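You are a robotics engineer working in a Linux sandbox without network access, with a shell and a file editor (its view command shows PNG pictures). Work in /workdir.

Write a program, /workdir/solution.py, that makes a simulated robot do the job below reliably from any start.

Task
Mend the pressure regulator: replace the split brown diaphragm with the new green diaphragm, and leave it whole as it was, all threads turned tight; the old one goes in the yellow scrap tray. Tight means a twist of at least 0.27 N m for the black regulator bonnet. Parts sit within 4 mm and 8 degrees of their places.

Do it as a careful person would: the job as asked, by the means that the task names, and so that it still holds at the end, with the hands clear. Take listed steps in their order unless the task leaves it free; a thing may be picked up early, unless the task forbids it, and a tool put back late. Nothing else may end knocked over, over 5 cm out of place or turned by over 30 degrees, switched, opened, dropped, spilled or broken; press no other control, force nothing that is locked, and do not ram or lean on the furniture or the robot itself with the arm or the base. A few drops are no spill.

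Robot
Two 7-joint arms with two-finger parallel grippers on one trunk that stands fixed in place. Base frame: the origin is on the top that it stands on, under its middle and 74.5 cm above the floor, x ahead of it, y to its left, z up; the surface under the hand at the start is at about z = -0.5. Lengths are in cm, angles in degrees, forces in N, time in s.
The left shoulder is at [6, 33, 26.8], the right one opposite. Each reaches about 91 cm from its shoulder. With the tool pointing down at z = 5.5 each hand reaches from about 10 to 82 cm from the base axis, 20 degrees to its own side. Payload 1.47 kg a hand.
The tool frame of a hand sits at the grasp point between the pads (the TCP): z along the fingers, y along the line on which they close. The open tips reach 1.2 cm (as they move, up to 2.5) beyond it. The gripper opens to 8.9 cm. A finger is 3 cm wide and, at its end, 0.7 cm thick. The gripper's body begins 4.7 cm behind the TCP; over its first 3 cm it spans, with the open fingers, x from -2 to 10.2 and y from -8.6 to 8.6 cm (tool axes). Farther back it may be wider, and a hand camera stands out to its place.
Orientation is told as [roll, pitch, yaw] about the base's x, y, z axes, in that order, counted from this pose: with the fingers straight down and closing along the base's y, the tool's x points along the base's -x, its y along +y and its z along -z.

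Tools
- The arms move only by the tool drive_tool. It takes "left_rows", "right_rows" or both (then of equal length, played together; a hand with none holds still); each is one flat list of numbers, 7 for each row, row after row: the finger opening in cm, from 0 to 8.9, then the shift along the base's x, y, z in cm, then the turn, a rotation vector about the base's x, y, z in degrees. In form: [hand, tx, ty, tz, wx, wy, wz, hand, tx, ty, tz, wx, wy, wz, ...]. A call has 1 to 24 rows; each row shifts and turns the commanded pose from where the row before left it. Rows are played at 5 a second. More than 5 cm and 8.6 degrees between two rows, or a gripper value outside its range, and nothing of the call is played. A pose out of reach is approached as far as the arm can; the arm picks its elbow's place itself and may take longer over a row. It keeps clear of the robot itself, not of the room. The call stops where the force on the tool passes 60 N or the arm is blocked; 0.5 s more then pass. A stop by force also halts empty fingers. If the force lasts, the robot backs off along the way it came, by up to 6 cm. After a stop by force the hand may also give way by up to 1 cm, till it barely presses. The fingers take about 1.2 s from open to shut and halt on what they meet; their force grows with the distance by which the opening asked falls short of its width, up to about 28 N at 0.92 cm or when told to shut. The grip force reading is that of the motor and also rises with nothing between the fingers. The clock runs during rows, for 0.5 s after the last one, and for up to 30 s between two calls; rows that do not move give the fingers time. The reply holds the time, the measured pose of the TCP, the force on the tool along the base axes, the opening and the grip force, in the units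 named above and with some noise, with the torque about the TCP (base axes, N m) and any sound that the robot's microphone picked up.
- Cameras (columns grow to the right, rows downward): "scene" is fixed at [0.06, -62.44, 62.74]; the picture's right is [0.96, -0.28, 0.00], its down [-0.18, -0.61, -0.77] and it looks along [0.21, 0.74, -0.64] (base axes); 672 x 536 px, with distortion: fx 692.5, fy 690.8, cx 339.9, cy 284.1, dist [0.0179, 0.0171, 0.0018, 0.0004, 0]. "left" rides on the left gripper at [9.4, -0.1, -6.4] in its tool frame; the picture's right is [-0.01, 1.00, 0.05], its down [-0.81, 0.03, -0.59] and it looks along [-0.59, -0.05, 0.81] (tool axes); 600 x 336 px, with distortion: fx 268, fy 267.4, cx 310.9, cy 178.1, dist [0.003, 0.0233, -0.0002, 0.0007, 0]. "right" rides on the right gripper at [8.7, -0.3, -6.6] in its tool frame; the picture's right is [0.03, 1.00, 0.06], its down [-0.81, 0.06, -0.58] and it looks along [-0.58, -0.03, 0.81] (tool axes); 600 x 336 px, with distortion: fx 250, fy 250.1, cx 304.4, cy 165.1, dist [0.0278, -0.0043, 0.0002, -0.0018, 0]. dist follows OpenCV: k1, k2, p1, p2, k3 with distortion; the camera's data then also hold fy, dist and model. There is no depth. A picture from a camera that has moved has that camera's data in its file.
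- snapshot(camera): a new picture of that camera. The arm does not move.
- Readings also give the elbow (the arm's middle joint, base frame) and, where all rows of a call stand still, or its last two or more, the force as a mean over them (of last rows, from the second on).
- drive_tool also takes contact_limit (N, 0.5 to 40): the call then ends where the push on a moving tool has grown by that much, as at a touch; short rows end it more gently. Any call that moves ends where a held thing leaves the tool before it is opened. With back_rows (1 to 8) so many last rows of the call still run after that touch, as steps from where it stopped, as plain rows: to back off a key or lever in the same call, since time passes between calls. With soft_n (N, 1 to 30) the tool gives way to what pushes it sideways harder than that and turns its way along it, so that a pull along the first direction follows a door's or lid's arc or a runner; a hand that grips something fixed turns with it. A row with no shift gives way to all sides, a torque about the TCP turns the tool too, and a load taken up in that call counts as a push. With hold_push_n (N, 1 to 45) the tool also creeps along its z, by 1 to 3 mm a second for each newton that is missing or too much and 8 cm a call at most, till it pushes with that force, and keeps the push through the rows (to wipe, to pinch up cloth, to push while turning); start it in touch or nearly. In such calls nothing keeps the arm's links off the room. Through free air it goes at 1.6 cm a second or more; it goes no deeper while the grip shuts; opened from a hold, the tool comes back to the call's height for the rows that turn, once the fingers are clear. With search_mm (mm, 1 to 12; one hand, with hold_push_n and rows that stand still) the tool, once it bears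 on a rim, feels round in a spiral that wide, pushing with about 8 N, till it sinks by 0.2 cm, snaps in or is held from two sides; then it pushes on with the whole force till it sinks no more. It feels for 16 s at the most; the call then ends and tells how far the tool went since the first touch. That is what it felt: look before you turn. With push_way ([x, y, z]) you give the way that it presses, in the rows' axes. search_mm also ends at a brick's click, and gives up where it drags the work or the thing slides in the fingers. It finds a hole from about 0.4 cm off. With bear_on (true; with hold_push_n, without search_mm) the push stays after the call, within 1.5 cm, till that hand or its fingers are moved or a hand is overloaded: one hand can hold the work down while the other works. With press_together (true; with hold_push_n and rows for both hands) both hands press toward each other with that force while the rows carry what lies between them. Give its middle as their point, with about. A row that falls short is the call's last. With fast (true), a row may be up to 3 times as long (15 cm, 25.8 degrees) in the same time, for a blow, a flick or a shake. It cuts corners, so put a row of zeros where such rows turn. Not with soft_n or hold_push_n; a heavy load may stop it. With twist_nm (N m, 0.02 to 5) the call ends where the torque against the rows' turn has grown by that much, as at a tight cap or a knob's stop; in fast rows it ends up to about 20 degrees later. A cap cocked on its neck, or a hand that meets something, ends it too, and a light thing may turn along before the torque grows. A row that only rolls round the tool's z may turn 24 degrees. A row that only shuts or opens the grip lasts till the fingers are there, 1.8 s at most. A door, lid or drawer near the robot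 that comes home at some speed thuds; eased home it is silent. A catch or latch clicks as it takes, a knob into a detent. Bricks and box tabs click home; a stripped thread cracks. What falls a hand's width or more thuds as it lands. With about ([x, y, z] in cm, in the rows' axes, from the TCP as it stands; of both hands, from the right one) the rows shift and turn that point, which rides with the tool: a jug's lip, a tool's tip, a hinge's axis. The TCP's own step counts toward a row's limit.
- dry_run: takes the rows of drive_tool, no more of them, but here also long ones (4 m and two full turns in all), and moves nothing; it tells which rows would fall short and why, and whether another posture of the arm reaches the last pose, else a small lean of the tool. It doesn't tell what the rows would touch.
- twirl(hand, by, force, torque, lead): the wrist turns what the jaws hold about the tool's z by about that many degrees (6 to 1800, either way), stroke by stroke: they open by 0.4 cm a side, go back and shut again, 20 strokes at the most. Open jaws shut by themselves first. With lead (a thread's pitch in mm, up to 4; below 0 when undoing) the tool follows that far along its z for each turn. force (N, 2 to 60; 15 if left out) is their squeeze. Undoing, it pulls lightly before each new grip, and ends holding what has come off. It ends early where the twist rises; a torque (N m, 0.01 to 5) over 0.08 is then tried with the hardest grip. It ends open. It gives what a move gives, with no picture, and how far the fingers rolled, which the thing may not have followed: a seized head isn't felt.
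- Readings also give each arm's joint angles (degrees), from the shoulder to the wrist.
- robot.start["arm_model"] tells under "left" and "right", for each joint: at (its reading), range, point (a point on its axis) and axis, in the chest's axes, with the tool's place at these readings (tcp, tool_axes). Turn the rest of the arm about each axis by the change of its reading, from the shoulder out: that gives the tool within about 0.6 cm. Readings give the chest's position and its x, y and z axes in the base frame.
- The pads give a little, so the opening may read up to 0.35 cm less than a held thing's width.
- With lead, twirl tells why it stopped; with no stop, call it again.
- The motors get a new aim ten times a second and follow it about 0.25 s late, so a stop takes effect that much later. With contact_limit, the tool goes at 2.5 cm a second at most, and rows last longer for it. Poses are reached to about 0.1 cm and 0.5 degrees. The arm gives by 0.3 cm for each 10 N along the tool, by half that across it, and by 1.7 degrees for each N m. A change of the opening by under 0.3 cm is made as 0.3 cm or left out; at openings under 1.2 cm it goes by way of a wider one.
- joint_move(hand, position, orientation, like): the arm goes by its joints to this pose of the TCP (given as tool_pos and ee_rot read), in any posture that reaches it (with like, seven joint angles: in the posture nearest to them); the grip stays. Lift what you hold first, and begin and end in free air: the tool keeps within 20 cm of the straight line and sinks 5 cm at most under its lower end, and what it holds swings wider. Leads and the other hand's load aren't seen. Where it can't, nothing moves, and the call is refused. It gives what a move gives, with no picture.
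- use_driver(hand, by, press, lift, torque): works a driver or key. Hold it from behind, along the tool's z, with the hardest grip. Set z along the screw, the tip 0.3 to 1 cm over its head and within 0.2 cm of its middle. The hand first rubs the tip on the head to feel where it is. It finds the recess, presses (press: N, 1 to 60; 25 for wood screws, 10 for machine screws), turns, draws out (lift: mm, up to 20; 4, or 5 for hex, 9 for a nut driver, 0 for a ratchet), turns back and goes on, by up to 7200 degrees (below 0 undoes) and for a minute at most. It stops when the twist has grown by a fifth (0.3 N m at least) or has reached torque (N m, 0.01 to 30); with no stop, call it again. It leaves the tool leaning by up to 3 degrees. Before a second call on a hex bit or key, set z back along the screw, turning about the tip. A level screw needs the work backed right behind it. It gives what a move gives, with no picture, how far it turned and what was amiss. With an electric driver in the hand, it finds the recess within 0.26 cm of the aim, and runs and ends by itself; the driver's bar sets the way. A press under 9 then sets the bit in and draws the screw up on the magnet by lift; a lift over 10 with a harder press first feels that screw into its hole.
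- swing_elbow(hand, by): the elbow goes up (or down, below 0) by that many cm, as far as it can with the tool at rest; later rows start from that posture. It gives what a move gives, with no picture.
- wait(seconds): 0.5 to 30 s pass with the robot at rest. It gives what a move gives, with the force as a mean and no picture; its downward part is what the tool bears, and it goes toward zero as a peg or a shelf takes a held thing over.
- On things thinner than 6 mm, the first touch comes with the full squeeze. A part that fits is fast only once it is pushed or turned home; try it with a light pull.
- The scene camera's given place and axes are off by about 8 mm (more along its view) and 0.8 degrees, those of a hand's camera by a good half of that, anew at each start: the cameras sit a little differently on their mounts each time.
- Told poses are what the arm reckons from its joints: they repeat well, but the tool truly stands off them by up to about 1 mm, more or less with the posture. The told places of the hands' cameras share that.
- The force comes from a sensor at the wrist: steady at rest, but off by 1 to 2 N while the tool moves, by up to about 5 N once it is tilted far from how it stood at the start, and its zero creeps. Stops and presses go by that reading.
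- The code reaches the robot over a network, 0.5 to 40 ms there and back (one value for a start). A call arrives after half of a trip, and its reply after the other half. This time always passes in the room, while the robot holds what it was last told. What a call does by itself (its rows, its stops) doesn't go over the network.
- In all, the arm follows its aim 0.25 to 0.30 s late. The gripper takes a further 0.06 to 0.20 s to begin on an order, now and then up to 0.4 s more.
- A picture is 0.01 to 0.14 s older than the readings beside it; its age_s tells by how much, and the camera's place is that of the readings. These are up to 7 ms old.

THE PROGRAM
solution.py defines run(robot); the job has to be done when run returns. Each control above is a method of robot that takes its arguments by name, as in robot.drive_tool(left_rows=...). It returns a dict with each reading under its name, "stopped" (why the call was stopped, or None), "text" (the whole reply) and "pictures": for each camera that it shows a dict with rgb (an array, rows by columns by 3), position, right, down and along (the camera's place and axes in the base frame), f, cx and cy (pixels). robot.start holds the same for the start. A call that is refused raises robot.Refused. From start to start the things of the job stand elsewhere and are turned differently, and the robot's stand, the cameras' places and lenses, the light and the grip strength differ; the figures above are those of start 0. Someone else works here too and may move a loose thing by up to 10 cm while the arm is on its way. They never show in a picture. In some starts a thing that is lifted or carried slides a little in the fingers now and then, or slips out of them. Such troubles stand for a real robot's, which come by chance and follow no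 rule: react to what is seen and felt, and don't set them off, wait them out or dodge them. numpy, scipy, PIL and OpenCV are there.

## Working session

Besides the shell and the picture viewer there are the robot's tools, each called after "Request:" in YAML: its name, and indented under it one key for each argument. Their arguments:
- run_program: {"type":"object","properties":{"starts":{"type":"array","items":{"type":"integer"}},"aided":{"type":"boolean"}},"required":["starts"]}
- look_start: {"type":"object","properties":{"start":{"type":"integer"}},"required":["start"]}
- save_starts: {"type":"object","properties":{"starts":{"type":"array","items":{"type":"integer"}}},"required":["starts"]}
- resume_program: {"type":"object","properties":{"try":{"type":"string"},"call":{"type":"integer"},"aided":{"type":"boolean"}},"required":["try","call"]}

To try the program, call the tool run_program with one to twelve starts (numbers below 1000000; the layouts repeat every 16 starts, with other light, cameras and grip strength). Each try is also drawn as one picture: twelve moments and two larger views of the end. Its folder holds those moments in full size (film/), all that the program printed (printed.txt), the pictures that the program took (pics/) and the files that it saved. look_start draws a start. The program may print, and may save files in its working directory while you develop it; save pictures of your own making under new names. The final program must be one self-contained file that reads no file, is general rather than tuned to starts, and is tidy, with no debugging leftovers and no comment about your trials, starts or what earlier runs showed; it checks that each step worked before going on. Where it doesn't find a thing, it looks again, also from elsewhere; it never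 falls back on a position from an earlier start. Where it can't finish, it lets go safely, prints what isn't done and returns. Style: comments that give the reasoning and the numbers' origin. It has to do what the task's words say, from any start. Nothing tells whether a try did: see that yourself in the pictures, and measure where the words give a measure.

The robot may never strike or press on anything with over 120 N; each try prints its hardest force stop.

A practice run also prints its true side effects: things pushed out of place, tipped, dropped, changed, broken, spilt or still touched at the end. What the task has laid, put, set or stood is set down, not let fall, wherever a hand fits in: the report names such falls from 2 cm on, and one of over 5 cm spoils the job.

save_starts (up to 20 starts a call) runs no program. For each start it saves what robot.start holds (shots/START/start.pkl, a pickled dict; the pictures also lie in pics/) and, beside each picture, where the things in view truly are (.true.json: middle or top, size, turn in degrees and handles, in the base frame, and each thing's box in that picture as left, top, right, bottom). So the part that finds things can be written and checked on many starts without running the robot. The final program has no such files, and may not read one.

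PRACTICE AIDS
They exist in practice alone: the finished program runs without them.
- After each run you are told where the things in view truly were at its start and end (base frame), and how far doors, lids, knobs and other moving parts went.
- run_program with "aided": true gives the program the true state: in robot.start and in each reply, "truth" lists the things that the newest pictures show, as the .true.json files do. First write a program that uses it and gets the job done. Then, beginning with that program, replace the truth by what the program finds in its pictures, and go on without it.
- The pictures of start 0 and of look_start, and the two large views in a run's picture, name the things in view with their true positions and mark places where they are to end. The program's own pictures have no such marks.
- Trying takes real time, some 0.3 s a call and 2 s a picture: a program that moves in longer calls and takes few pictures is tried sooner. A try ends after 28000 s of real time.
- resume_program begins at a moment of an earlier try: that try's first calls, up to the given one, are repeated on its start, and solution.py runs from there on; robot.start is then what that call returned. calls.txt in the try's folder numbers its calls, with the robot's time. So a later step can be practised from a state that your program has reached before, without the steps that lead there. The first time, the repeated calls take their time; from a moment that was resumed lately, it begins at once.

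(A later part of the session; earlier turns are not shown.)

```bash
cd /workdir && cat c1_see.py
```

```text
"""Replace the diaphragm of a pressure regulator.

The regulator is a stack of round parts on one upright axis: diaphragm, slip
ring, spring, spring seat with its thrust bearing, and the screwed bonnet with
its red cap. One arm takes the stack down onto the mat, lays the old diaphragm
in the tray and builds the stack up again on the new one.

Each step is chosen from where the parts were last seen, so a part that slips or
is moved by someone is simply found again and dealt with from where it lies.

Lengths are in cm, angles in degrees, forces in N and twists in N m.
"""
from collections import namedtuple
from contextlib import suppress
from functools import cached_property, partial
from itertools import islice, product

import cv2
import numpy as np
from scipy import ndimage
from scipy.optimize import least_squares, minimize
from scipy.spatial import Delaunay, cKDTree
from scipy.spatial.transform import Rotation

UP = np.array([0.0, 0.0, 1.0])


class Snag(Exception):
    """A step did not work out. After another look it may be tried again."""


def unit(v):
    return v / np.linalg.norm(v, axis=-1, keepdims=True)


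def wrap(angle):
    return (angle + 180) % 360 - 180


def sin(angle):
    return np.sin(np.radians(angle))


def cos(angle):
    return np.cos(np.radians(angle))


def heading(v):
    return np.degrees(np.arctan2(v[1], v[0]))


def tilt(axis):
    return np.degrees(np.arccos(np.clip(axis[2], -1, 1)))


def direction(towards, tilted=90):
    return np.array([sin(tilted) * cos(towards), sin(tilted) * sin(towards), cos(tilted)])


def apart(a, b):
    """Distance as seen from above."""
    return np.linalg.norm(np.asarray(a)[..., :2] - np.asarray(b)[..., :2], axis=-1)


def at_height(point, z):
    return np.array([point[0], point[1], z], float)


def frame(axis, towards=(0.6, 0.7, 0.3)):
    """Rows x, y, z of a frame with z along the axis and x on the side of `towards`."""
    y = unit(np.cross(axis, towards) + 1e-9)
    return np.array([np.cross(y, axis), y, axis])


def circle(radius, z, spacing):
    angles = np.linspace(0, 360, int(2 * np.pi * radius / spacing) + 4, endpoint=False)
    return np.c_[radius * cos(angles), radius * sin(angles), np.full(len(angles), z)]


def block(x, y, z, spacing=0.4):
    """Points that fill the box with these three ranges."""
    axes = [np.linspace(a, b, int((b - a) / spacing) + 2) for a, b in (x, y, z)]
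    return np.stack(np.meshgrid(*axes), -1).reshape(-1, 3)


# ------------------------------------------------------------------ pictures

# Colours as regions of a = ln(R/G), b = ln(G/B), which shadows leave alone. With
# the white balanced, (a, b) is near (1.05, 0.15) for the cap, (-0.75, 0.35) for
# the green rubber, (0.3, 0.3) for the brown, (0.2, 1.05) for spring and tray and
# (0.1, 0.4) for brass. The limits lie about half way to grey.
COLOURS = {
    "red": lambda a, b: (a > 0.55) & (b < 0.7 * a),
    "green": lambda a, b: (a < -0.25) & (b - a > 0.55) & (b > 0),
    "brown": lambda a, b: (a > 0.13) & (a < 0.7) & (a > 0.55 * b) & (b > 0.05),
    "yellow": lambda a, b: (b > 0.55) & (abs(a - 0.18 * b) < 0.2),
    "brass": lambda a, b: (b > 0.17) & (b < 1.2) & (abs(a - 0.2 * b) < 0.15),
    "grey": lambda a, b: (abs(a - 0.03) < 0.14) & (abs(b - 0.06) < 0.2),
    "black": lambda a, b: (abs(a) < 0.2) & (abs(b) < 0.2),
}


class View:
    """One picture, freed of distortion, and the camera that took it."""

    def __init__(self, picture, error=np.zeros(6), white=np.ones(3)):
        self.focal = np.array([picture["f"], picture.get("fy", picture["f"])], float)
        self.centre = np.array([picture["cx"], picture["cy"]], float)
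        self.size = np.array(picture["rgb"].shape[1::-1])
        lens = np.vstack([np.c_[np.diag(self.focal), self.centre], UP])
        maps = cv2.initUndistortRectifyMap(
            lens, np.array(picture.get("dist", np.zeros(5)), float), None, lens,
            tuple(self.size), cv2.CV_32FC1)
        self.rgb = cv2.remap(np.float32(picture["rgb"] / white), *maps, cv2.INTER_LINEAR,
                             borderMode=cv2.BORDER_REPLICATE)
        self.told_eye = np.array(picture["position"], float)
        self.told_axes = np.array([picture[k] for k in ("right", "down", "along")], float)
        self.correct(error)
        self.masks = {}

    def correct(self, error):
        """Allow for the camera's mounting error: a shift and a turn in its own axes."""
        self.eye = self.told_eye + error[:3] @ self.told_axes
        self.axes = Rotation.from_rotvec(error[3:], degrees=True).as_matrix() @ self.told_axes
        return self

    def pixels(self, points):
        q = (points - self.eye) @ self.axes.T
        return q[..., :2] / np.maximum(q[..., 2:], 0.1) * self.focal + self.centre

    def shows(self, points, margin=0):
        px = self.pixels(points)
        return ((px >= margin) & (px <= self.size - 1 - margin)).all(-1)

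    def rays(self, px):
        return unit((px - self.centre) / self.focal @ self.axes[:2] + self.axes[2])

    def on_level(self, px, z):
        ray = self.rays(px)
        return self.eye + ray * (z - self.eye[2]) / ray[..., 2:]

    def pixels_per_cm(self, point):
        return self.focal[0] / max((point - self.eye) @ self.axes[2], 1)

    def sample(self, image, points):
        """The image's values where the points fall; 0 outside of it."""
        return ndimage.map_coordinates(
            image, np.moveaxis(self.pixels(points)[..., ::-1], -1, 0), order=1)

    @cached_property
    def hues(self):
        """The two log ratios that COLOURS is made of; the 3 calms the grain of black."""
        r, g, b = cv2.split(np.log(cv2.GaussianBlur(self.rgb, (0, 0), 0.8) + 3))
        return r - g, g - b

    @cached_property
    def pale(self):
        """Clearly lighter than the surroundings, which tells white and steel from black."""
        grey = np.uint8(self.rgb.mean(2).clip(0, 255))
        return grey > 1.15 * cv2.medianBlur(grey, 41) + 4

    @cached_property
    def dark(self):
        return self.rgb[..., 1] < 0.6 * self.rgb.mean()

    def mask(self, colour):
        if colour not in self.masks:
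            shade = self.pale if colour == "grey" else self.dark if colour == "black" else True
            self.masks[colour] = COLOURS[colour](*self.hues) & shade
        return self.masks[colour]

    def forget_unchanged(self, colour, earlier, table):
        """Keep of a colour only what was not yet there in an earlier picture from this place."""
        ground = self.on_level(np.indices(self.size).T, table)
        before = np.dstack([earlier.sample(channel, ground) for channel in cv2.split(earlier.rgb)])
        change = cv2.GaussianBlur(np.log((self.rgb + 10) / (before + 10)), (0, 0), 1.2)
        change -= cv2.blur(change, (61, 61))  # exposure and the arms' shadows change widely
        self.masks[colour] = self.mask(colour) & ndimage.binary_dilation(abs(change).max(2) > 0.15)

    def blobs(self, colour):
        """(middle, length, breadth), in pixels, of each patch of this colour."""
        mask = cv2.morphologyEx(np.uint8(self.mask(colour)), cv2.MORPH_CLOSE, np.ones((3, 3)))
        rims, family = cv2.findContours(mask, cv2.RETR_CCOMP, cv2.CHAIN_APPROX_SIMPLE)
        boxes = [cv2.minAreaRect(rim) for i, rim in enumerate(rims) if family[0, i, 3] < 0]
        return [(np.array(middle), max(sides) + 1, min(sides) + 1)
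                for middle, sides, _ in boxes if min(sides) >= 2]

    @cached_property
    def edges(self):
        """Edges as complex numbers: the angle is twice the gradient's, so that light on
        dark and dark on light count alike, and the size is near 1 on any edge that
        stands out of the grain, whatever the light."""
        image = cv2.GaussianBlur(self.rgb, (0, 0), 0.7)
        grey = image.mean(2, keepdims=True)
        image = grey + 2 * (image - grey)  # a change of colour says more than one of shade
        slope = cv2.Sobel(image, cv2.CV_32F, 1, 0) + 1j * cv2.Sobel(image, cv2.CV_32F, 0, 1)
        power = np.float32((abs(slope) ** 2).sum(2))
        strongest = cv2.dilate(power, np.ones((5, 5)))
        return np.complex64((slope ** 2).sum(2) / (strongest + 6 * np.median(power) + 1))

    @cached_property
    def soft_edges(self):
        """Blurred edges, which draw in an outline from a few pixels off."""
        return 2 * ndimage.gaussian_filter(self.edges, 1.8)

    def trace(self, points, tangents):
        """For each point of an outline, the weight that makes an edge along it count +1."""
        along = (self.pixels(points + 0.01 * tangents) - self.pixels(points)) @ [1, 1j]
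        weights = -np.conj(along ** 2) / (abs(along) + 1e-12)
        return weights / abs(weights).sum()

    def match(self, points, tangents):
        """Roughly the share of an outline that lies on edges; near 0 on clutter."""
        return float((self.sample(self.edges, points) * self.trace(points, tangents)).real.sum())

    def slide(self, points, tangents, reach, soft=False):
        """The shift in pixels, up to `reach` each way, that suits an outline best, and its match."""
        reach = int(reach) + 1
        edges = np.pad(self.soft_edges if soft else self.edges, 2 * reach)
        shown = self.shows(points, -reach)
        total = np.zeros((2 * reach + 1,) * 2, np.complex64)
        for (u, v), weight in zip(np.int32(self.pixels(points[shown]).round()),
                                  np.complex64(self.trace(points, tangents)[shown])):
            total += weight * edges[v + reach:v + 3 * reach + 1, u + reach:u + 3 * reach + 1]
        row, column = np.unravel_index(total.real.argmax(), total.shape)
        return np.array([column, row]) - reach, float(total.real.max())


def crossing(views, pixels, near):
    """The point nearest to one ray from each view; `near` settles what they leave open."""
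    left, right = 1e-3 * np.eye(3), 1e-3 * near
    for view, px in zip(views, pixels):
        across = np.eye(3) - np.outer(view.rays(px), view.rays(px))
        left, right = left + across, right + across @ view.eye
    return np.linalg.solve(left, right)


# --------------------------------------------------------------------- parts

# A part's pose is the middle of its underside and the direction of its axis.
Pose = namedtuple("Pose", "foot axis")

# The parts' forms, measured in close pictures of a regulator whose cap tops out at 12.8 cm.
# All lengths scale with that height.
#   tiers       (top, lower radius, upper radius) from the foot up
#   bore        radius of the hole through it
#   paints      each tier's colour, where it has a telling one
#   patch       the colour that it is spotted by, that colour's height on it, and its size
#   seat        height of its foot above the table when it is in its place
#   grips       (width, opening to ask, lowest, highest): where the pads may hold it, the first
#               from above, the last when it has fallen over. 0.9 under the width is the full
#               squeeze; there is less of it where the jaws would bite on a narrower cap or
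#               bearing if the part slid down, and where they would fold up the rubber.
#   rests       the tilts at which it lies still on a flat top
#   good_match  between what the part matches by in plain view and what clutter reaches
Form = namedtuple("Form", "tiers bore paints patch seat grips rests good_match")
DIAPHRAGM = Form(
    tiers=[(0.25, 1.83, 1.83), (0.35, 1.02, 1.02), (1.45, 0.55, 0.55)], bore=0,
    paints=["green", "brass", "brass"], patch=("green", 0.25, 3.6), seat=5.3,
    grips=[(1.1, 0.25, 0.6, 1.5), (3.68, 3.15, 0, 0.25)], rests=(0, 137, 180), good_match=0.42)
FORMS = {
    "old diaphragm": DIAPHRAGM._replace(
        paints=["brown", "brass", "brass"], patch=("brown", 0.25, 3.6)),
    "new diaphragm": DIAPHRAGM,
    "slip ring": Form(
        tiers=[(1.05, 1.82, 1.82)], bore=1.44,
        paints=["grey"], patch=("grey", 0.7, 3.6), seat=5.5,
        grips=[(3.68, 2.75, 0.4, 1.0)], rests=(0, 90), good_match=0.5),
    "spring": Form(
        tiers=[(3.2, 0.92, 0.92)], bore=0.61,
        paints=["yellow"], patch=("yellow", 1.6, 3.0), seat=5.65,
        grips=[(1.92, 1.0, 1.65, 3.3), (1.92, 1.0, 1.4, 2.6)], rests=(0, 90), good_match=0.45),
    "spring seat": Form(
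        tiers=[(0.65, 0.55, 0.55), (1.35, 1.12, 1.12), (1.62, 0.92, 0.92), (1.88, 0.92, 0.92),
               (2.15, 0.92, 0.92), (3.4, 0.35, 0.35)], bore=0,
        paints=["brass", "brass", None, None, None, "brass"], patch=("brass", 1.6, 2.3), seat=8.4,
        grips=[(2.24, 1.84, 0.7, 1.4)], rests=(0, 49, 103), good_match=0.3),
    "bonnet": Form(
        tiers=[(2.0, 2.45, 2.45), (2.9, 2.45, 1.74), (6.3, 1.74, 1.74), (8.12, 1.35, 1.35)], bore=0,
        paints=["black", "black", "black", "red"], patch=("red", 7.3, 2.9), seat=4.7,
        grips=[(3.5, 2.75, 3.9, 6.3)], rests=(0, 99), good_match=0.42),
}
# The cap on its own. Its edge is chamfered, so the outline ends just under its top.
CAP = Form(tiers=[(1.8, 1.35, 1.35)], bore=0, paints=["red"], patch=("red", 1.0, 2.9), seat=11.02,
           grips=[], rests=(0,), good_match=0.65)


def best_of(fits):
    """Of (match, pose) pairs, the one that matches best."""
    return max(fits, key=lambda fit: fit[0])


class Part:
    """A solid of revolution, and where it was last seen."""

    def __init__(self, name, form, scale):
        self.name, self.paints, self.colour = name, form.paints, form.patch[0]
        self.rests, self.good_match = form.rests, form.good_match
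        tiers = scale * np.array(form.tiers)
        self.tiers = np.c_[np.r_[0, tiers[:-1, 0]], tiers]
        self.height, self.radius = tiers[-1, 0], tiers[:, 1].max()
        self.bore, self.seat = scale * form.bore, scale * form.seat
        self.patch_height, self.patch_size = scale * np.array(form.patch[1:])
        self.grips = scale * np.array(form.grips)
        self.profile = self.tiers[:, :2].ravel(), self.tiers[:, 2:].ravel()
        rims = set(zip(*self.profile))
        if self.bore:
            rims |= {(0, self.bore), (self.height, self.bore)}
        self.rims = np.vstack([circle(r, z, 0.2) for z, r in sorted(rims)])
        self.tier_rims = [np.vstack([circle(lower, bottom, 0.3), circle(upper, top, 0.3)])
                          for bottom, top, lower, upper in self.tiers]
        self.pose = None

    def middle(self, pose=None):
        foot, axis = pose or self.pose
        return foot + axis * self.height / 2

    def around(self, middle, axis):
        """The pose with this middle. Either end of a plain tube serves as its foot."""
        if self.bore and axis[2] < 0:
            axis = -axis
        return Pose(middle - axis * self.height / 2, axis)

    def surface(self, pose):
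        heights = np.linspace(0, self.height, int(self.height / 0.4) + 2)
        rings = [circle(np.interp(z, *self.profile), z, 0.4) for z in heights]
        return pose.foot + np.vstack(rings + [self.rims]) @ frame(pose.axis)

    def top(self):
        return self.surface(self.pose)[:, 2].max()

    def outline(self, pose, view):
        """Points on the rims and flanks that the camera sees, with their tangents."""
        axes = frame(pose.axis, view.eye - pose.foot)
        eye = axes @ (view.eye - pose.foot)
        points, tangents = [self.rims], [unit(np.cross(UP, self.rims))]
        for bottom, top, lower, upper in self.tiers:
            slope = (upper - lower) / (top - bottom)
            x = (lower + slope * (eye[2] - bottom)) / max(eye[0], 1e-6)  # where sight grazes it
            if abs(x) < 1:
                z = np.arange(bottom + 0.1, top, 0.2)
                r = lower + slope * (z - bottom)
                for y in np.sqrt(1 - x * x) * np.array([1, -1]):
                    points.append(np.c_[r * x, r * y, z])
                    tangents.append(np.tile([slope * x, slope * y, 1], (len(z), 1)))
        points, tangents = np.vstack(points), np.vstack(tangents)
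        steps = np.geomspace(0.08, self.height + 2 * self.radius, 28)[:, None]
        sight = points[:, None] + unit(eye - points)[:, None] * steps
        r = np.hypot(sight[..., 0], sight[..., 1])
        hidden = ((r > self.bore) & (r < np.interp(sight[..., 2], *self.profile, 0, 0) - 0.01)).any(1)
        return pose.foot + points[~hidden] @ axes, tangents[~hidden] @ axes

    def match(self, pose, view):
        """How well the picture shows the part in this pose, by its edges and its colours."""
        edges, colours = view.match(*self.outline(pose, view)), self.overlap(pose, view)[1]
        return np.sqrt(max(edges, 0) * max(colours, 0))

    def overlap(self, pose, view, reach=0):
        """The shift in pixels, up to `reach` each way, at which the part's painted silhouette
        covers its colours in the picture best, and how well: 1 is all of them and no more."""
        middle, axes = self.middle(pose), frame(pose.axis)
        margin = int(0.5 * view.pixels_per_cm(middle)) + 1
        half = int(margin * (2.3 * np.hypot(self.radius, self.height / 2) + 1))

        def draw(canvas, points, value):
            px = view.pixels(pose.foot + points @ axes) - view.pixels(middle) + half
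            return cv2.fillConvexPoly(canvas, cv2.convexHull(np.int32(px.round())), value)

        canvas = np.zeros((2 * half + 1,) * 2, np.uint8)
        from_eye = abs(self.tiers[:, :2].mean(1) - (view.eye - pose.foot) @ pose.axis)
        for k in np.argsort(-from_eye):
            draw(canvas, self.tier_rims[k], 1 + self.paints.index(self.paints[k]))
        whole = canvas > 0
        if self.bore:
            mouths = [draw(0 * canvas, circle(self.bore, z, 0.3), 1) for z in (0, self.height)]
            canvas[np.logical_and(*mouths)] = 0
        agreement = 1  # over the colours, a geometric mean by area: none of them may be missing
        for colour in filter(None, set(self.paints)):
            drawn = np.float32(canvas == 1 + self.paints.index(colour))
            around = np.maximum(cv2.dilate(drawn, np.ones((3, 3)), iterations=margin), whole)
            seen = cv2.getRectSubPix(np.uint8(view.mask(colour)), (2 * (half + int(reach)) + 1,) * 2,
                                     tuple(view.pixels(middle)), patchType=cv2.CV_32F)
            shared = cv2.matchTemplate(seen, drawn, cv2.TM_CCORR)
            total = drawn.sum() + cv2.matchTemplate(seen, around, cv2.TM_CCORR)
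            agreement *= np.maximum(2 * shared / (total + 1), 0.01) ** drawn[canvas > 0].mean()
        _, best, _, where = cv2.minMaxLoc(agreement)
        return np.array(where) - int(reach), best

    def slide(self, pose, views, reach, by="edges"):
        """Shift a pose by up to `reach` to where it fits best in each view, going by
        "edges", "soft edges" or "colours"."""
        middle, pixels = self.middle(pose), []
        for view in views:
            span = reach * view.pixels_per_cm(middle)
            shift, _ = (self.overlap(pose, view, span) if by == "colours" else
                        view.slide(*self.outline(pose, view), span, by == "soft edges"))
            pixels.append(view.pixels(middle) + shift)
        if len(views) == 1:
            return self.around(views[0].on_level(pixels[0], middle[2]), pose.axis)
        return self.around(crossing(views, pixels, middle), pose.axis)

    def refine(self, pose, views, shifts=np.eye(3), turns=np.zeros((0, 3))):
        """Fit a nearly right pose to a fraction of a pixel, moving it along `shifts` and about
        `turns` only. Returns the match in the poorest view, and the pose."""
        turns = turns / max(self.radius, self.height / 2)
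        for soft in (True, False, False) if len(turns) else (False, False):
            middle = self.middle(pose)
            outlines = [self.outline(pose, view) for view in views]
            weights = [view.trace(*outline) for view, outline in zip(views, outlines)]

            def motion(x):
                return x[:len(shifts)] @ shifts, cv2.Rodrigues(x[len(shifts):] @ turns)[0]

            def misfit(x):
                shift, turn = motion(x)
                return -sum(
                    (weight @ view.sample(view.soft_edges if soft else view.edges,
                                          (points - middle) @ turn.T + middle + shift)).real
                    for view, (points, _), weight in zip(views, outlines, weights))

            count = len(shifts) + len(turns)
            simplex = np.eye(count + 1, count, -1) * (0.2 if soft else 0.08)
            best = minimize(misfit, simplex[0], method="Nelder-Mead",
                            options={"initial_simplex": simplex, "xatol": 0.005, "fatol": 0.002})
            shift, turn = motion(best.x)
            pose = self.around(middle + shift, turn @ pose.axis)
        return min(self.match(pose, view) for view in views), pose

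    def fit_any_way_up(self, patch, views, possible):
        """The best match and pose for a part whose coloured patch is near this point. Its
        colours tell the rough pose, even on shiny metal; its edges tell the exact one."""
        def overlap(pose):
            return np.mean([self.overlap(pose, view)[1] for view in views])

        axes = [direction(towards, tilted) for tilted in range(0, 91 if self.bore else 181, 18)
                for towards in np.linspace(0, 360, int(20 * sin(tilted)) + 1, endpoint=False)]
        poses = [self.slide(Pose(patch - axis * self.patch_height, axis), views, 1.6, "colours")
                 for axis in axes]
        guesses = poses[:1]  # upright, and the best few that differ by 30 degrees or more
        for pose in sorted(poses, key=overlap, reverse=True):
            if len(guesses) < 7 and all(pose.axis @ guess.axis < cos(30) for guess in guesses[1:]):
                guesses.append(pose)
        fits = [self.refine(self.slide(pose, views, 0.3), views, turns=frame(pose.axis)[:2])
                for pose in guesses]
        return max((fit for fit in fits if possible(fit[1])), default=(0, poses[0]),
                   key=lambda fit: fit[0] + overlap(fit[1]))

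    def locate(self, pose, views, possible):
        """The best match and pose for a part that is thought to be within 1.5 cm of this one.
        `possible` tells whether it can be in a pose at all."""
        starts = [self.slide(pose, views, 1.5),
                  self.slide(self.slide(pose, views, 1.5, "colours"), views, 0.3)]
        match, fitted = self.refine(best_of(self.refine(start, views) for start in starts)[1],
                                    views, turns=frame(pose.axis)[:2])
        if match < self.good_match + 0.17 or tilt(fitted.axis) > 10:
            patch = pose.foot + pose.axis * self.patch_height
            match, fitted = best_of([(match, fitted), self.fit_any_way_up(patch, views, possible)])
        # The tilt is the least sure thing about a fit, so one that the part can rest at
        # is taken wherever it suits the pictures nearly as well.
        rest = min(self.rests, key=lambda rest: abs(tilt(fitted.axis) - rest))
        resting = self.around(self.middle(fitted), direction(heading(fitted.axis), rest))
        resting = self.refine(self.slide(resting, views, 0.3), views, turns=UP[None])
        match, fitted = resting if resting[0] > 0.88 * match else (match, fitted)
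        return match * possible(fitted), fitted

    def leads(self, views, heights, slack):
        """Places where patches of this part's colour and size line up between the views,
        to within `slack`, best agreed first."""
        sightings = []
        for i, view in enumerate(views):
            for (px, length, breadth), z in product(view.blobs(self.colour), heights):
                point = view.on_level(px, z)
                size = self.patch_size * view.pixels_per_cm(point)
                if 0.5 * size < length < 1.9 * size and breadth > 0.12 * size:
                    sightings.append((i, point, view.rays(px)))
        if not sightings:
            return []
        source, points, rays = map(np.array, zip(*sightings))
        votes = -1e-3 * points[:, 2]  # of equals the lowest: things lie on the table
        for i in set(source):
            misses = np.cross((points - views[i].eye)[:, None], np.unique(rays[source == i], axis=0))
            votes += np.exp(-(misses ** 2).sum(-1).min(1) / slack ** 2)
        leads = []
        for k in np.argsort(-votes):
            if all(np.linalg.norm(np.cross(lead - points[k], rays[k])) > 1.5 for _, lead in leads):
                leads.append((votes[k], points[k]))
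        return leads
```

```bash
cd /workdir && sed -n 1,480p c3_job.py
```

```text
# ---------------------------------------------------------------------- bench

NOMINAL_TABLE = -0.5  # give or take 1 cm, until it has been touched
# The map of the table: cells of half a centimetre, as far as the arms reach.
CELL = 0.5
GRID = np.stack(np.meshgrid(np.arange(-10, 80, CELL), np.arange(-75, 75, CELL), [0.0],
                            indexing="ij"), -1)[:, :, 0]
TRAY_RIM, TRAY_FLOOR = 2.2, 0.4
Tray = namedtuple("Tray", "middle yaw half_sides")


def turned(points, yaw):
    return Rotation.from_euler("z", yaw, degrees=True).apply(points)


def rectangle(half_x, half_y, z):
    """Points on a level rectangle's sides, with their tangents."""
    corners = np.array([(1, 1, 1), (-1, 1, 1), (-1, -1, 1), (1, -1, 1)]) * [half_x, half_y, z]
    sides = np.roll(corners, -1, 0) - corners
    points = corners[:, None] + sides[:, None] * np.linspace(0, 1, 25)[:, None]
    return points.reshape(-1, 3), unit(sides).repeat(25, 0)


def opened(mask, radius):
    """What is left of a map's regions where a disc of this radius fits in."""
    disc = cv2.getStructuringElement(cv2.MORPH_ELLIPSE, (2 * int(radius / CELL) + 1,) * 2)
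    return cv2.morphologyEx(np.uint8(mask), cv2.MORPH_OPEN, disc)


def from_above(views, masks, z):
    """For each cell at this height, the share of the views showing it whose mask is set there."""
    cells = GRID + z * UP
    votes = sum(view.sample(np.float32(mask), cells) for view, mask in zip(views, masks))
    return votes / np.maximum(sum(view.shows(cells) for view in views), 1)


def find_mat(views, table):
    """The cells of bare blue mat. What stands on it hides some of it from each view, but
    only its own footprint from all of them."""
    masks = [(a + b < -0.2) & (a > -0.6) & (b < 0.05) for a, b in (view.hues for view in views)]
    labels, count = ndimage.label(opened(from_above(views, masks, table) > 0.35, 1))
    if not count:
        raise Snag("the mat was not found")
    return labels == 1 + np.bincount(labels.ravel())[1:].argmax()


def rim_match(tray, views):
    """How well the tray's rim shows as edges. Its size is only known to 7 mm a side, so
    each side may slide by that much; the poorest side may be hidden and does not count."""
    points, tangents = (turned(x, tray.yaw).reshape(4, -1, 3)
                        for x in rectangle(*tray.half_sides, TRAY_RIM - TRAY_FLOOR))
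    return max(sorted(view.slide(tray.middle + side, along, 0.7 * view.pixels_per_cm(tray.middle))[1]
                      for side, along in zip(points, tangents))[1]
               if view.shows(tray.middle) else 0 for view in views)


def find_tray(views, table, last_seen=None):
    """The yellow patch of about 11 by 8 cm with a sharp rim, or None. Tape, hose and spring
    are too thin, and a stricter yellow parts it from a yellowish table top."""
    trays = []
    for strictness in (0.55, 0.7, 0.85, 1.0):
        masks = [view.mask("yellow") & (view.hues[1] > strictness) for view in views]
        yellow = from_above(views, masks, table + TRAY_RIM * 0.7) > 0.45
        labels, count = ndimage.label(opened(ndimage.binary_fill_holes(opened(yellow, 0.5)), 2))
        for label in range(1, count + 1):
            cells = GRID[labels == label]
            middle, sides, yaw = cv2.minAreaRect(np.float32(cells[:, :2]))
            if 9 < max(sides) < 14 and 6.5 < min(sides) < 11 and yellow[labels == label].mean() > 0.7:
                trays.append(Tray(at_height(middle, table + TRAY_FLOOR), yaw, np.array(sides) / 2))
    trays.sort(key=lambda tray: -rim_match(tray, views))
    return next((tray for tray in trays + [last_seen]
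                 if tray and rim_match(tray, views) > 0.3), None)  # a bare top gives under 0.1


def find_cap(views, mat):
    """Where the regulator's red cap is, or None. The leaflet shows pictures of it at a
    like height, but only the real one has the black bonnet under it and mat all round."""
    def likelihood(lead):
        votes, point = lead
        bonnet = point + np.vstack([circle(1.6, -3, 1), circle(2.2, -5.5, 1)])
        seeing = [view for view in views if view.shows(bonnet).all()]
        dark = [view.sample(np.float32(view.dark), bonnet).mean() for view in seeing]
        round_it = mat[abs(apart(GRID, point) - 9.5) < 1]
        return min(votes, 3) * np.mean(dark or [0]) * round_it.sum() / max(len(round_it), 1)

    leads = [lead for lead in Part("cap", CAP, 1).leads(views, range(11, 15), 2) if lead[0] > 1.5]
    best = max(leads, key=likelihood, default=None)
    return best[1] if best and likelihood(best) > 0.5 else None


def find_disc(views, table):
    """Where the new diaphragm is, or None: a green patch of its size with brass in the middle."""
    def likelihood(lead):
        votes, point = lead
        boss = point + block((-1, 1), (-1, 1), (0.5, 0.5), 0.25)
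        brass = [view.sample(np.float32(view.mask("brass")), boss).mean()
                 for view in views if view.shows(boss).all()]
        return min(votes, 3) * (0.1 + np.mean(brass or [0]))

    leads = [lead for lead in Part("disc", DIAPHRAGM, 1).leads(views, [table], 2) if lead[0] > 1.5]
    return max(leads, key=likelihood)[1] if leads else None


def comfort(point, side):
    """How far a point on the table lies inside the region where this arm works freely:
    not folded up, not stretched, not at the other arm's foot, not behind the trunk."""
    base, other = BASES[side], BASES[side] * [1, -1, 1]
    past_trunk = apart(np.linspace(base, point, 30), np.zeros(2)).min()
    return min(apart(point, base) - 12, 70 - apart(point, base),
               apart(point, other) - 16, past_trunk - 5)


class Bench:
    """What stands where, and how much room that leaves for the hand."""

    def __init__(self, origin, scale, yaw, mat, tray):
        self.origin, self.table, self.scale = origin, origin[2], scale  # origin: the axis' foot
        self.mat, self.tray = mat, tray
        self.parts = [Part(name, form, scale) for name, form in FORMS.items()]
        regulator = np.vstack([
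            block((-4.3, 4.3), (-7.1, 7.1), (0.5, 0.5)),  # plate
            block((-2.7, 2.7), (-2.7, 2.7), (0.5, 4.6)),  # body
            block((-0.9, 0.9), (-6.6, 5.5), (1.8, 3.5)),  # hose fittings
            block((-4.6, -2.7), (-1.8, 1.8), (1.0, 4.3)),  # gauge, on the robot's side
            circle(2.1, 5.2, 0.4), circle(2.1, 5.6, 0.4)])  # threaded neck
        robot = [circle(5.9 if z < 8 else 2, z, 0.5) for z in np.arange(0, 40, 0.5)]  # the trunk
        robot += [block((-15, 7.3), (-2.8, 2.8), (8, 11))]  # the bar across it
        robot += [base + circle(9 if z < 2 else 7, z, 1)
                  for base in BASES.values() for z in range(40)]
        self.fixed = np.vstack([origin + scale * turned(regulator, yaw), *robot])
        self.solid = cKDTree(self.fixed)
        corners = cv2.boxPoints(cv2.minAreaRect(np.float32(GRID[mat][:, :2])))
        a, b = sorted(corners, key=lambda corner: corner[0])[2:]  # the mat ends at the wall
        wall = [at_height(a + k * (b - a), z) for k in np.arange(-1, 2, 0.03) for z in range(0, 70, 2)]
        self.fixed = np.vstack([self.fixed, wall, self.leaflet(corners)])

    def leaflet(self, mat_corners):
        """Points on the leaflet's stand, the one large thing on the mat behind the regulator.
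        Its front edge is seen without parallax; from there it rises at 60 degrees to 28 cm."""
        known = cKDTree(np.vstack([self.fixed, self.tray_points(filled=True)])[:, :2])
        covered = ~self.mat & (GRID[..., 0] > self.origin[0])
        cells = GRID[covered][:, :2]
        covered[covered] = (Delaunay(mat_corners).find_simplex(cells) >= 0) & (known.query(cells)[0] > 1)
        large = opened(covered, 4) > 0
        if not large.any():
            return np.zeros((0, 3))
        cells = GRID[covered & (ndimage.distance_transform_edt(~large) * CELL < 1.7)]  # with corners

        def front(yaw, depth):
            x, y, _ = turned(cells, -yaw).T
            return np.percentile(x, 1), y[x < np.percentile(x, 1) + depth]

        yaw = max(np.arange(-25, 25, 0.5), key=lambda yaw: len(front(yaw, 1)[1]))
        x, along = front(yaw, 2)
        left, right = along.max() + CELL, along.min() - CELL
        wedge = block((0, 20), (right, left), (0, 28), CELL)
        under = 1 + 1.75 * wedge[:, 0] - wedge[:, 2]
        skin = (under > 0) & ((under < 1) | (wedge[:, 2] == 28) | np.isin(wedge[:, 1], (left, right)))
        return turned(wedge[skin] + [x - CELL, 0, self.table], yaw)

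    def tray_points(self, filled=False):
        x, y = self.tray.half_sides
        walls = [rectangle(x, y, z)[0] for z in np.linspace(0, TRAY_RIM - TRAY_FLOOR, 4)]
        points = block((-x, x), (-y, y), (0, 0)) if filled else np.vstack(walls)
        return self.tray.middle + turned(points, self.tray.yaw)

    def points(self, but):
        others = [part.surface(part.pose) for part in self.parts if part is not but]
        return np.vstack([self.fixed, self.tray_points(), *others])

    def gauge(self, but=None):
        """A function that tells the least room round the hand over some stances."""
        tree = cKDTree(self.points(but))

        def room(stances, opening):
            centres, radii = map(np.concatenate, zip(*(s.spheres(opening) for s in stances)))
            return (tree.query(centres, eps=0.02, distance_upper_bound=12)[0] - radii).min()
        return room

    def sight(self, part):
        """A function that tells whether the camera has a free view of a point on this part."""
        tree = cKDTree(self.points(part))

        def in_sight(point, stance):
            return tree.query(np.linspace(point, stance.eye, 50)[5:])[0].min() > 0.4
        return in_sight

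    def home(self, part):
        return Pose(self.origin + part.seat * UP, UP)

    def on_regulator(self, part):
        middle = part.middle()
        return apart(middle, self.origin) < 4 * self.scale and middle[2] > self.table + 4.3 * self.scale

    def at_home(self, part):
        """The task allows 4 mm and 8 degrees; the rest is left for the measurement."""
        off = np.linalg.norm(part.middle() - part.middle(self.home(part)))
        return off < 0.3 and tilt(part.pose.axis) < 7

    def in_tray(self, part):
        offset = turned(part.middle() - self.tray.middle, -self.tray.yaw)
        return (abs(offset[:2]) < self.tray.half_sides - 1.5).all() and offset[2] < 1.6

    def possible(self, part, pose):
        """Not in the table or anything solid, not in the air and not where a like part is."""
        middle, lowest = part.middle(pose), part.surface(pose)[:, 2].min() - self.table
        buried = self.solid.query(middle)[0] < 0.3 or min(apart(list(BASES.values()), middle)) < 7
        mistaken = "brass" in part.paints and any(
            np.linalg.norm(other.middle() - middle) < 1.9 * self.scale for other in self.parts
            if other is not part and {"brass", "yellow"} & set(other.paints))
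        supported = -0.6 < lowest < (12 if apart(middle, self.origin) < 7 else 2.5)
        return supported and not buried and not mistaken

    def in_the_way(self, other, part):
        """Whether one part has to go before another can be taken or put in its place."""
        gap = apart(other.surface(other.pose)[:, None], part.surface(part.pose)).min()
        return self.on_regulator(other) or gap < 0.7 and other.top() > part.top()

    def near_tray(self, part):
        return apart(self.tray_points(filled=True), part.middle()).min() < part.radius + 1.8

    def ceiling(self, but=None):
        """The height above which things pass over the regulator and all the parts."""
        tops = [part.top() for part in self.parts if part is not but]
        return max(tops + [self.table + 8.2 * self.scale]) + 1.8

    def free_spots(self, part, sides, wanted):
        """Places on the mat to stand a part. The best come first: with the wanted room round it,
        the camera's swing clear of all tall things, in easy reach and near the regulator."""
        border = ndimage.distance_transform_edt(self.mat)[::4, ::4] * CELL
        usable = (border > part.radius + 1.5) & (GRID[::4, ::4, 0] > 11)  # well off the table's edge
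        spots = GRID[::4, ::4][usable] + self.table * UP
        taken = np.vstack([self.points(part), self.tray_points(filled=True)])
        room = cKDTree(taken[:, :2]).query(spots[:, :2])[0] - part.radius
        tall = cKDTree(taken[taken[:, 2] > self.table + 16, :2]).query(spots[:, :2])[0]
        ease = np.array([min(comfort(spot, side) for side in sides) for spot in spots])
        merit = (np.minimum(room, wanted) + 0.6 * np.minimum(tall, 18)
                 + 0.5 * np.minimum(ease, 14) - 0.3 * apart(spots, self.origin))
        return [spots[k] for k in np.argsort(-merit) if room[k] > 2 and ease[k] > 6]


# ------------------------------------------------------------------------ job

# How a part is to be taken:
#   stance, width   the hand's pose, and the part's width between the pads
#   opening, shuts  the opening to come down with, and those to close to in turn till it is held
#   held            the part's pose in the hand's own axes
#   pitch           the hand's pitch for setting it down
#   exact           a straight grip on a standing part, the only kind that is fit for assembly
Grasp = namedtuple("Grasp", "stance width opening shuts held pitch exact")
EASY_TWIST = 60  # the camera beside the arm and on the robot's side, away from the leaflet
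STROKE = 240  # of screwing: between the twists 60 and 300
TIGHT = 0.27
SNAGS_IN_A_ROW = 6


def overhead(arm, x, y):
    """The stance for a picture from high up, y to the arm's own side. A pitch of 30 turns the
    camera straight down; the wrist leans sideways for that, as the wall may be 55 cm ahead."""
    return Stance(np.array([x, -arm.sign * y, HIGH]), -90 * arm.sign, 30)


def worth(spare):
    """What room round the hand counts for: nothing more beyond 1.5, and much less below 0."""
    return min(spare, 1.5) + 20 * min(spare, 0)


def grasp_at(part, pose, yaw, pitch, asides):
    """A grasp with the hand turned like this, or None if the part lies too low for it.

    A pitched finger's square end has a low corner, 1.5 cm from its middle. Of `asides`, the
    places across the pad for the part, the first is taken that keeps that corner off the ground."""
    fallen = tilt(part.pose.axis) > 50
    width, shut, lowest, highest = part.grips[-1 if fallen else 0]
    point = pose.foot + pose.axis * (lowest + highest) / 2
    floor = part.surface(pose)[:, 2].min() + (0.1 if fallen else min(lowest, 0.4))
    for aside in asides:
        depth = (point[2] - floor + aside * sin(pitch) - 1.5 * abs(sin(pitch))) / cos(pitch)
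        if depth > 0.29:
            break
    depth = min(depth, 1.0 if fallen else (highest - lowest) / 2)
    stance = Stance(point, yaw, pitch)
    stance = stance.shifted(-stance.rotation.apply([aside, 0, depth - fingertip(width)]))
    held = Pose(*stance.rotation.inv().apply([pose.foot - stance.position, pose.axis]))
    return Grasp(stance, width, None, [shut], held, pitch, False) if depth > 0.1 else None


def fitted_grasps(part, yaws):
    """(merit, grasp) for grasps that close level and across the part's axis. A part that has
    fallen over is taken with the hand pitched one way, to be stood up by pitching it the other."""
    foot, axis = part.pose
    if tilt(axis) < 5:
        options = product([part.pose], yaws, (0, -15, 15, -30, 30))
    elif tilt(axis) <= 50:
        options = [(part.pose, heading(axis) + turn, max(sign * tilt(axis) * share, LOWEST_PITCH))
                   for turn, sign in ((0, 1), (180, -1)) for share in (1, 0.5, 0)]
    else:
        ends = [part.pose] + [Pose(foot + part.height * axis, -axis)] * bool(part.bore)
        options = [(pose, heading(pose.axis) + turn, pitch) for pose in ends for turn, pitch in (
            (180, max(HIGHEST_PITCH - tilt(pose.axis), LOWEST_PITCH)),
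            *product((180, 0), (-25, -12, 0, 15, 30, 45, 55, 63)))]
    topples = heading((part.height / 2, part.tiers[0, 2]))  # the tilt beyond which it falls over
    for pose, yaw, pitch in options:
        grasp = grasp_at(part, pose, yaw, pitch, np.linspace(0, np.sign(pitch), 5))
        if grasp:
            lean = heading(grasp.held.axis[[2, 0]])
            righting = np.clip(-lean, LOWEST_PITCH, HIGHEST_PITCH)
            left = abs(lean + righting)
            merit = -1.5 * left / topples - abs(lean) / 10 * (tilt(axis) <= 50)
            if left < topples or abs(righting - pitch) > 95:
                yield merit, grasp._replace(pitch=righting, exact=abs(lean) + tilt(axis) < 1)
            else:  # it is only laid down again, turned so that a better grasp is within reach
                yield -3, grasp


def rough_grasps(part, yaws):
    """(merit, grasp) for grasps from any side, which serve to get a part out of a tight corner."""
    for yaw, pitch, aside in product(yaws, range(-30, 46, 15), (0, -1, 1)):
        grasp = grasp_at(part, part.pose, yaw, pitch, [aside])
        if grasp:
            x, y, z = part.surface(grasp.held).T
            y = y[(abs(x) < 1.5) & (z > -fingertip(grasp.width))]
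            if len(y) and 0.8 < np.ptp(y) < WIDE_OPEN - 0.7:
                off = np.array([0, (y.min() + y.max()) / 2, 0])
                merit = -4 - abs(pitch) / 30 - abs(aside) / 2 - abs(np.ptp(y) - grasp.width) / 4
                yield merit, grasp._replace(
                    stance=grasp.stance.shifted(grasp.stance.rotation.apply(off)), width=np.ptp(y),
                    shuts=np.arange(np.ptp(y) - 0.6, 0, -0.5),
                    held=Pose(grasp.held.foot - off, grasp.held.axis))


class Job:
    def __init__(self, robot):
        self.robot = robot
        self.arms = [Arm(robot, "left"), Arm(robot, "right")]
        self.able = []  # the arms whose cameras are calibrated, the working arm first
        self.arm = None  # the one that is over the bench
        self.bench = None
        self.overviews = {}  # for each arm, the (place, picture) pairs of the first survey
        self.held = None  # (part, grasp)
        self.placed = set()  # parts that were set in their places, not dropped there
        self.failed = []  # stances in which taking or setting down did not work

    # ---- getting to know the bench

    def sweep(self, arm, places):
        views = []
        for x, y in places:
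            arm.move(overhead(arm, x, y), 4)
            views.append(arm.look())
        self.overviews[arm] = list(zip(places, views))
        return views

    def survey(self, places):
        """Find the mat, the cap, the tray and the new diaphragm, to a centimetre or so."""
        for arm in self.arms:
            arm.move(arm.stance.at_least(HIGH))
        for arm in self.arms:
            arm.swing_to(arm.ready)
        views = [view for arm in self.arms for view in self.sweep(arm, places)]
        mat = find_mat(views, NOMINAL_TABLE)
        cap, tray = find_cap(views, mat), find_tray(views, NOMINAL_TABLE)
        disc = find_disc(views, NOMINAL_TABLE)
        if cap is None or tray is None or disc is None:
            raise Snag("the regulator, the tray and the new diaphragm were not all found")
        return mat, cap, tray, disc

    def calibrate(self, arm, point):
        """Look at the cap from all round. Only the camera's true mounting makes all the
        views agree, so they give both that and the top of the cap, to about 0.3 mm."""
        cap = Part("cap", CAP, 1.05)
        top = point + (cap.height - cap.patch_height) * UP
        arm.move(arm.stance_at(at_height(top, HIGH), EASY_TWIST))
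        arm.swing_to(arm.stance)
        views, pixels = [], []
        for shift, twist, pitch in (
                ((0, 0, 13), 60, 0), ((0, 5, 9), 60, 0), ((3, 0, 6), 60, 25), ((0, 0, 6), 60, -20),
                ((0, 0, 4), 60, 0), ((0, 0, 4), 180, 0), ((0, 0, 4), 300, 0), ((0, -5, 9), 240, 0)):
            stance = arm.stance_at(top, twist, pitch)
            arm.move(stance.shifted(turned(shift, stance.yaw)))
            view = arm.look()
            pose = cap.slide(Pose(top - cap.height * UP, UP), [view], 3, "soft edges")
            starts = [Pose(view.eye + k * (pose.foot - view.eye), UP) for k in (0.94, 1, 1.06)]  # sizes
            match, pose = best_of(cap.refine(cap.slide(start, [view], 0.3), [view]) for start in starts)
            if match < cap.good_match:
                continue
            views.append(view)
            pixels.append(view.pixels(pose.foot + cap.height * UP))

            def misfit(x):  # in standard errors: 0.4 px; mounting 4 mm, 0.5 degrees; survey 1.5 cm
                seen = [v.correct(x[:6]).pixels(x[6:]) for v in views]
                return np.r_[np.ravel(np.subtract(seen, pixels)) / 0.4, x[:3] / 0.4, x[3:6] / 0.5,
                             (x[6:] - point - UP) / 1.5]

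            fit = least_squares(misfit, np.r_[arm.camera_error, top])
            arm.camera_error, top = fit.x[:6], fit.x[6:]
        if len(views) < 6 or abs(fit.fun[:-9]).max() > 6:
            raise Snag("the views of the red cap do not agree")
        return [view.correct(arm.camera_error) for view in views], top

    def feel_table(self):
        """The table's height, by a touch of the shut fingers on the bare mat."""
        arm, bench = self.arm, self.bench
        stances = [arm.stance_at(spot + (fingertip(0) + 2) * UP, twist)
                   for spot in bench.free_spots(bench.parts[-1], [arm.side], 7)[:20]
                   for twist in TWISTS[2::4]]
        room = bench.gauge()
        stance = next((s for s in stances if room([s.shifted(-3 * UP)], 0) > 1 and self.route(s, 0)), None)
        if not stance:
            raise Snag("there is no free place on the mat")
        self.go_over(stance, 0)
        arm.move(stance, 0.5, contact_limit=5)
        if not arm.touch(stance.shifted(-4 * UP)):
            raise Snag("the table was not felt")
        return arm.stance.position[2] - fingertip(0)

    def measure(self, mat, cap, tray, disc):
        """Make the map of the bench from what the survey found. The arm that reaches it all
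        best does the work; the other is made ready to fetch what may roll out of its reach."""
        helper, self.arm = sorted(self.arms, key=lambda arm: min(
            6, *(comfort(point, arm.side) for point in (cap, tray.middle, disc))))
        self.able = [self.arm]
        if helper.overstretched(Stance(at_height(cap, HIGH + 3), 0)):
            helper.stand_back()
        else:
            self.arm.stand_back()
            with suppress(Snag):
                self.calibrate(helper, cap)
                self.able.append(helper)
            helper.stand_back()
            self.arm.come_forward()
        close_views, top = self.calibrate(self.arm, cap)

        def bench_at(table):
            origin = at_height(top, table)
            scale = (top[2] - table) / (CAP.seat + CAP.tiers[0][0])
            points, tangents = rectangle(4.3 * scale, 7.1 * scale, 0.5)  # the regulator's plate
            yaw = max(range(-90, 90, 2), key=lambda yaw: sum(
                view.slide(origin + turned(points, yaw), turned(tangents, yaw), 6)[1]
                for view in close_views))
            bench = Bench(origin, scale, yaw, mat, tray)
            for part in bench.parts:
                part.pose = bench.home(part)
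            bench.parts[1].pose = Pose(at_height(disc, table), UP)
            return bench

        self.bench = bench_at(NOMINAL_TABLE)
        self.bench = bench_at(self.feel_table())

    def set_up(self):
        """Survey and measure; if that fails, once more with pictures from twice as many places."""
        places = [(27, 17), (39, 2), (39, 25), (37, 48)]
        try:
            self.measure(*self.survey(places))
        except Snag as snag:
            print(f"Looking again: {snag}")
            self.measure(*self.survey(places + [(27, 4), (39, 14), (39, 37), (30, 56)]))

    # ---- getting about

    def each_arm(self, point):
        """Bring forward in turn each arm that may reach this point, the working arm first."""
        for arm in self.able:
            if apart(point, arm.base) < 77:  # 72 upright, and some more with a pitched hand
                if arm is not self.arm:
                    self.go_over(self.arm.ready, WIDE_OPEN)
                    self.arm.stand_back()
                    self.arm = arm
                    arm.come_forward()
                yield arm

    def clearance(self, stance, opening):
        """The height from which on the hand and what it holds pass over all the parts."""
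        part, hang = None, fingertip(opening) + 0.5 * (abs(stance.pitch) > 5)
        if self.held:
            part, grasp = self.held
            surface = part.surface(grasp.held)
            for pitch in np.linspace(0, stance.pitch, 4):
```

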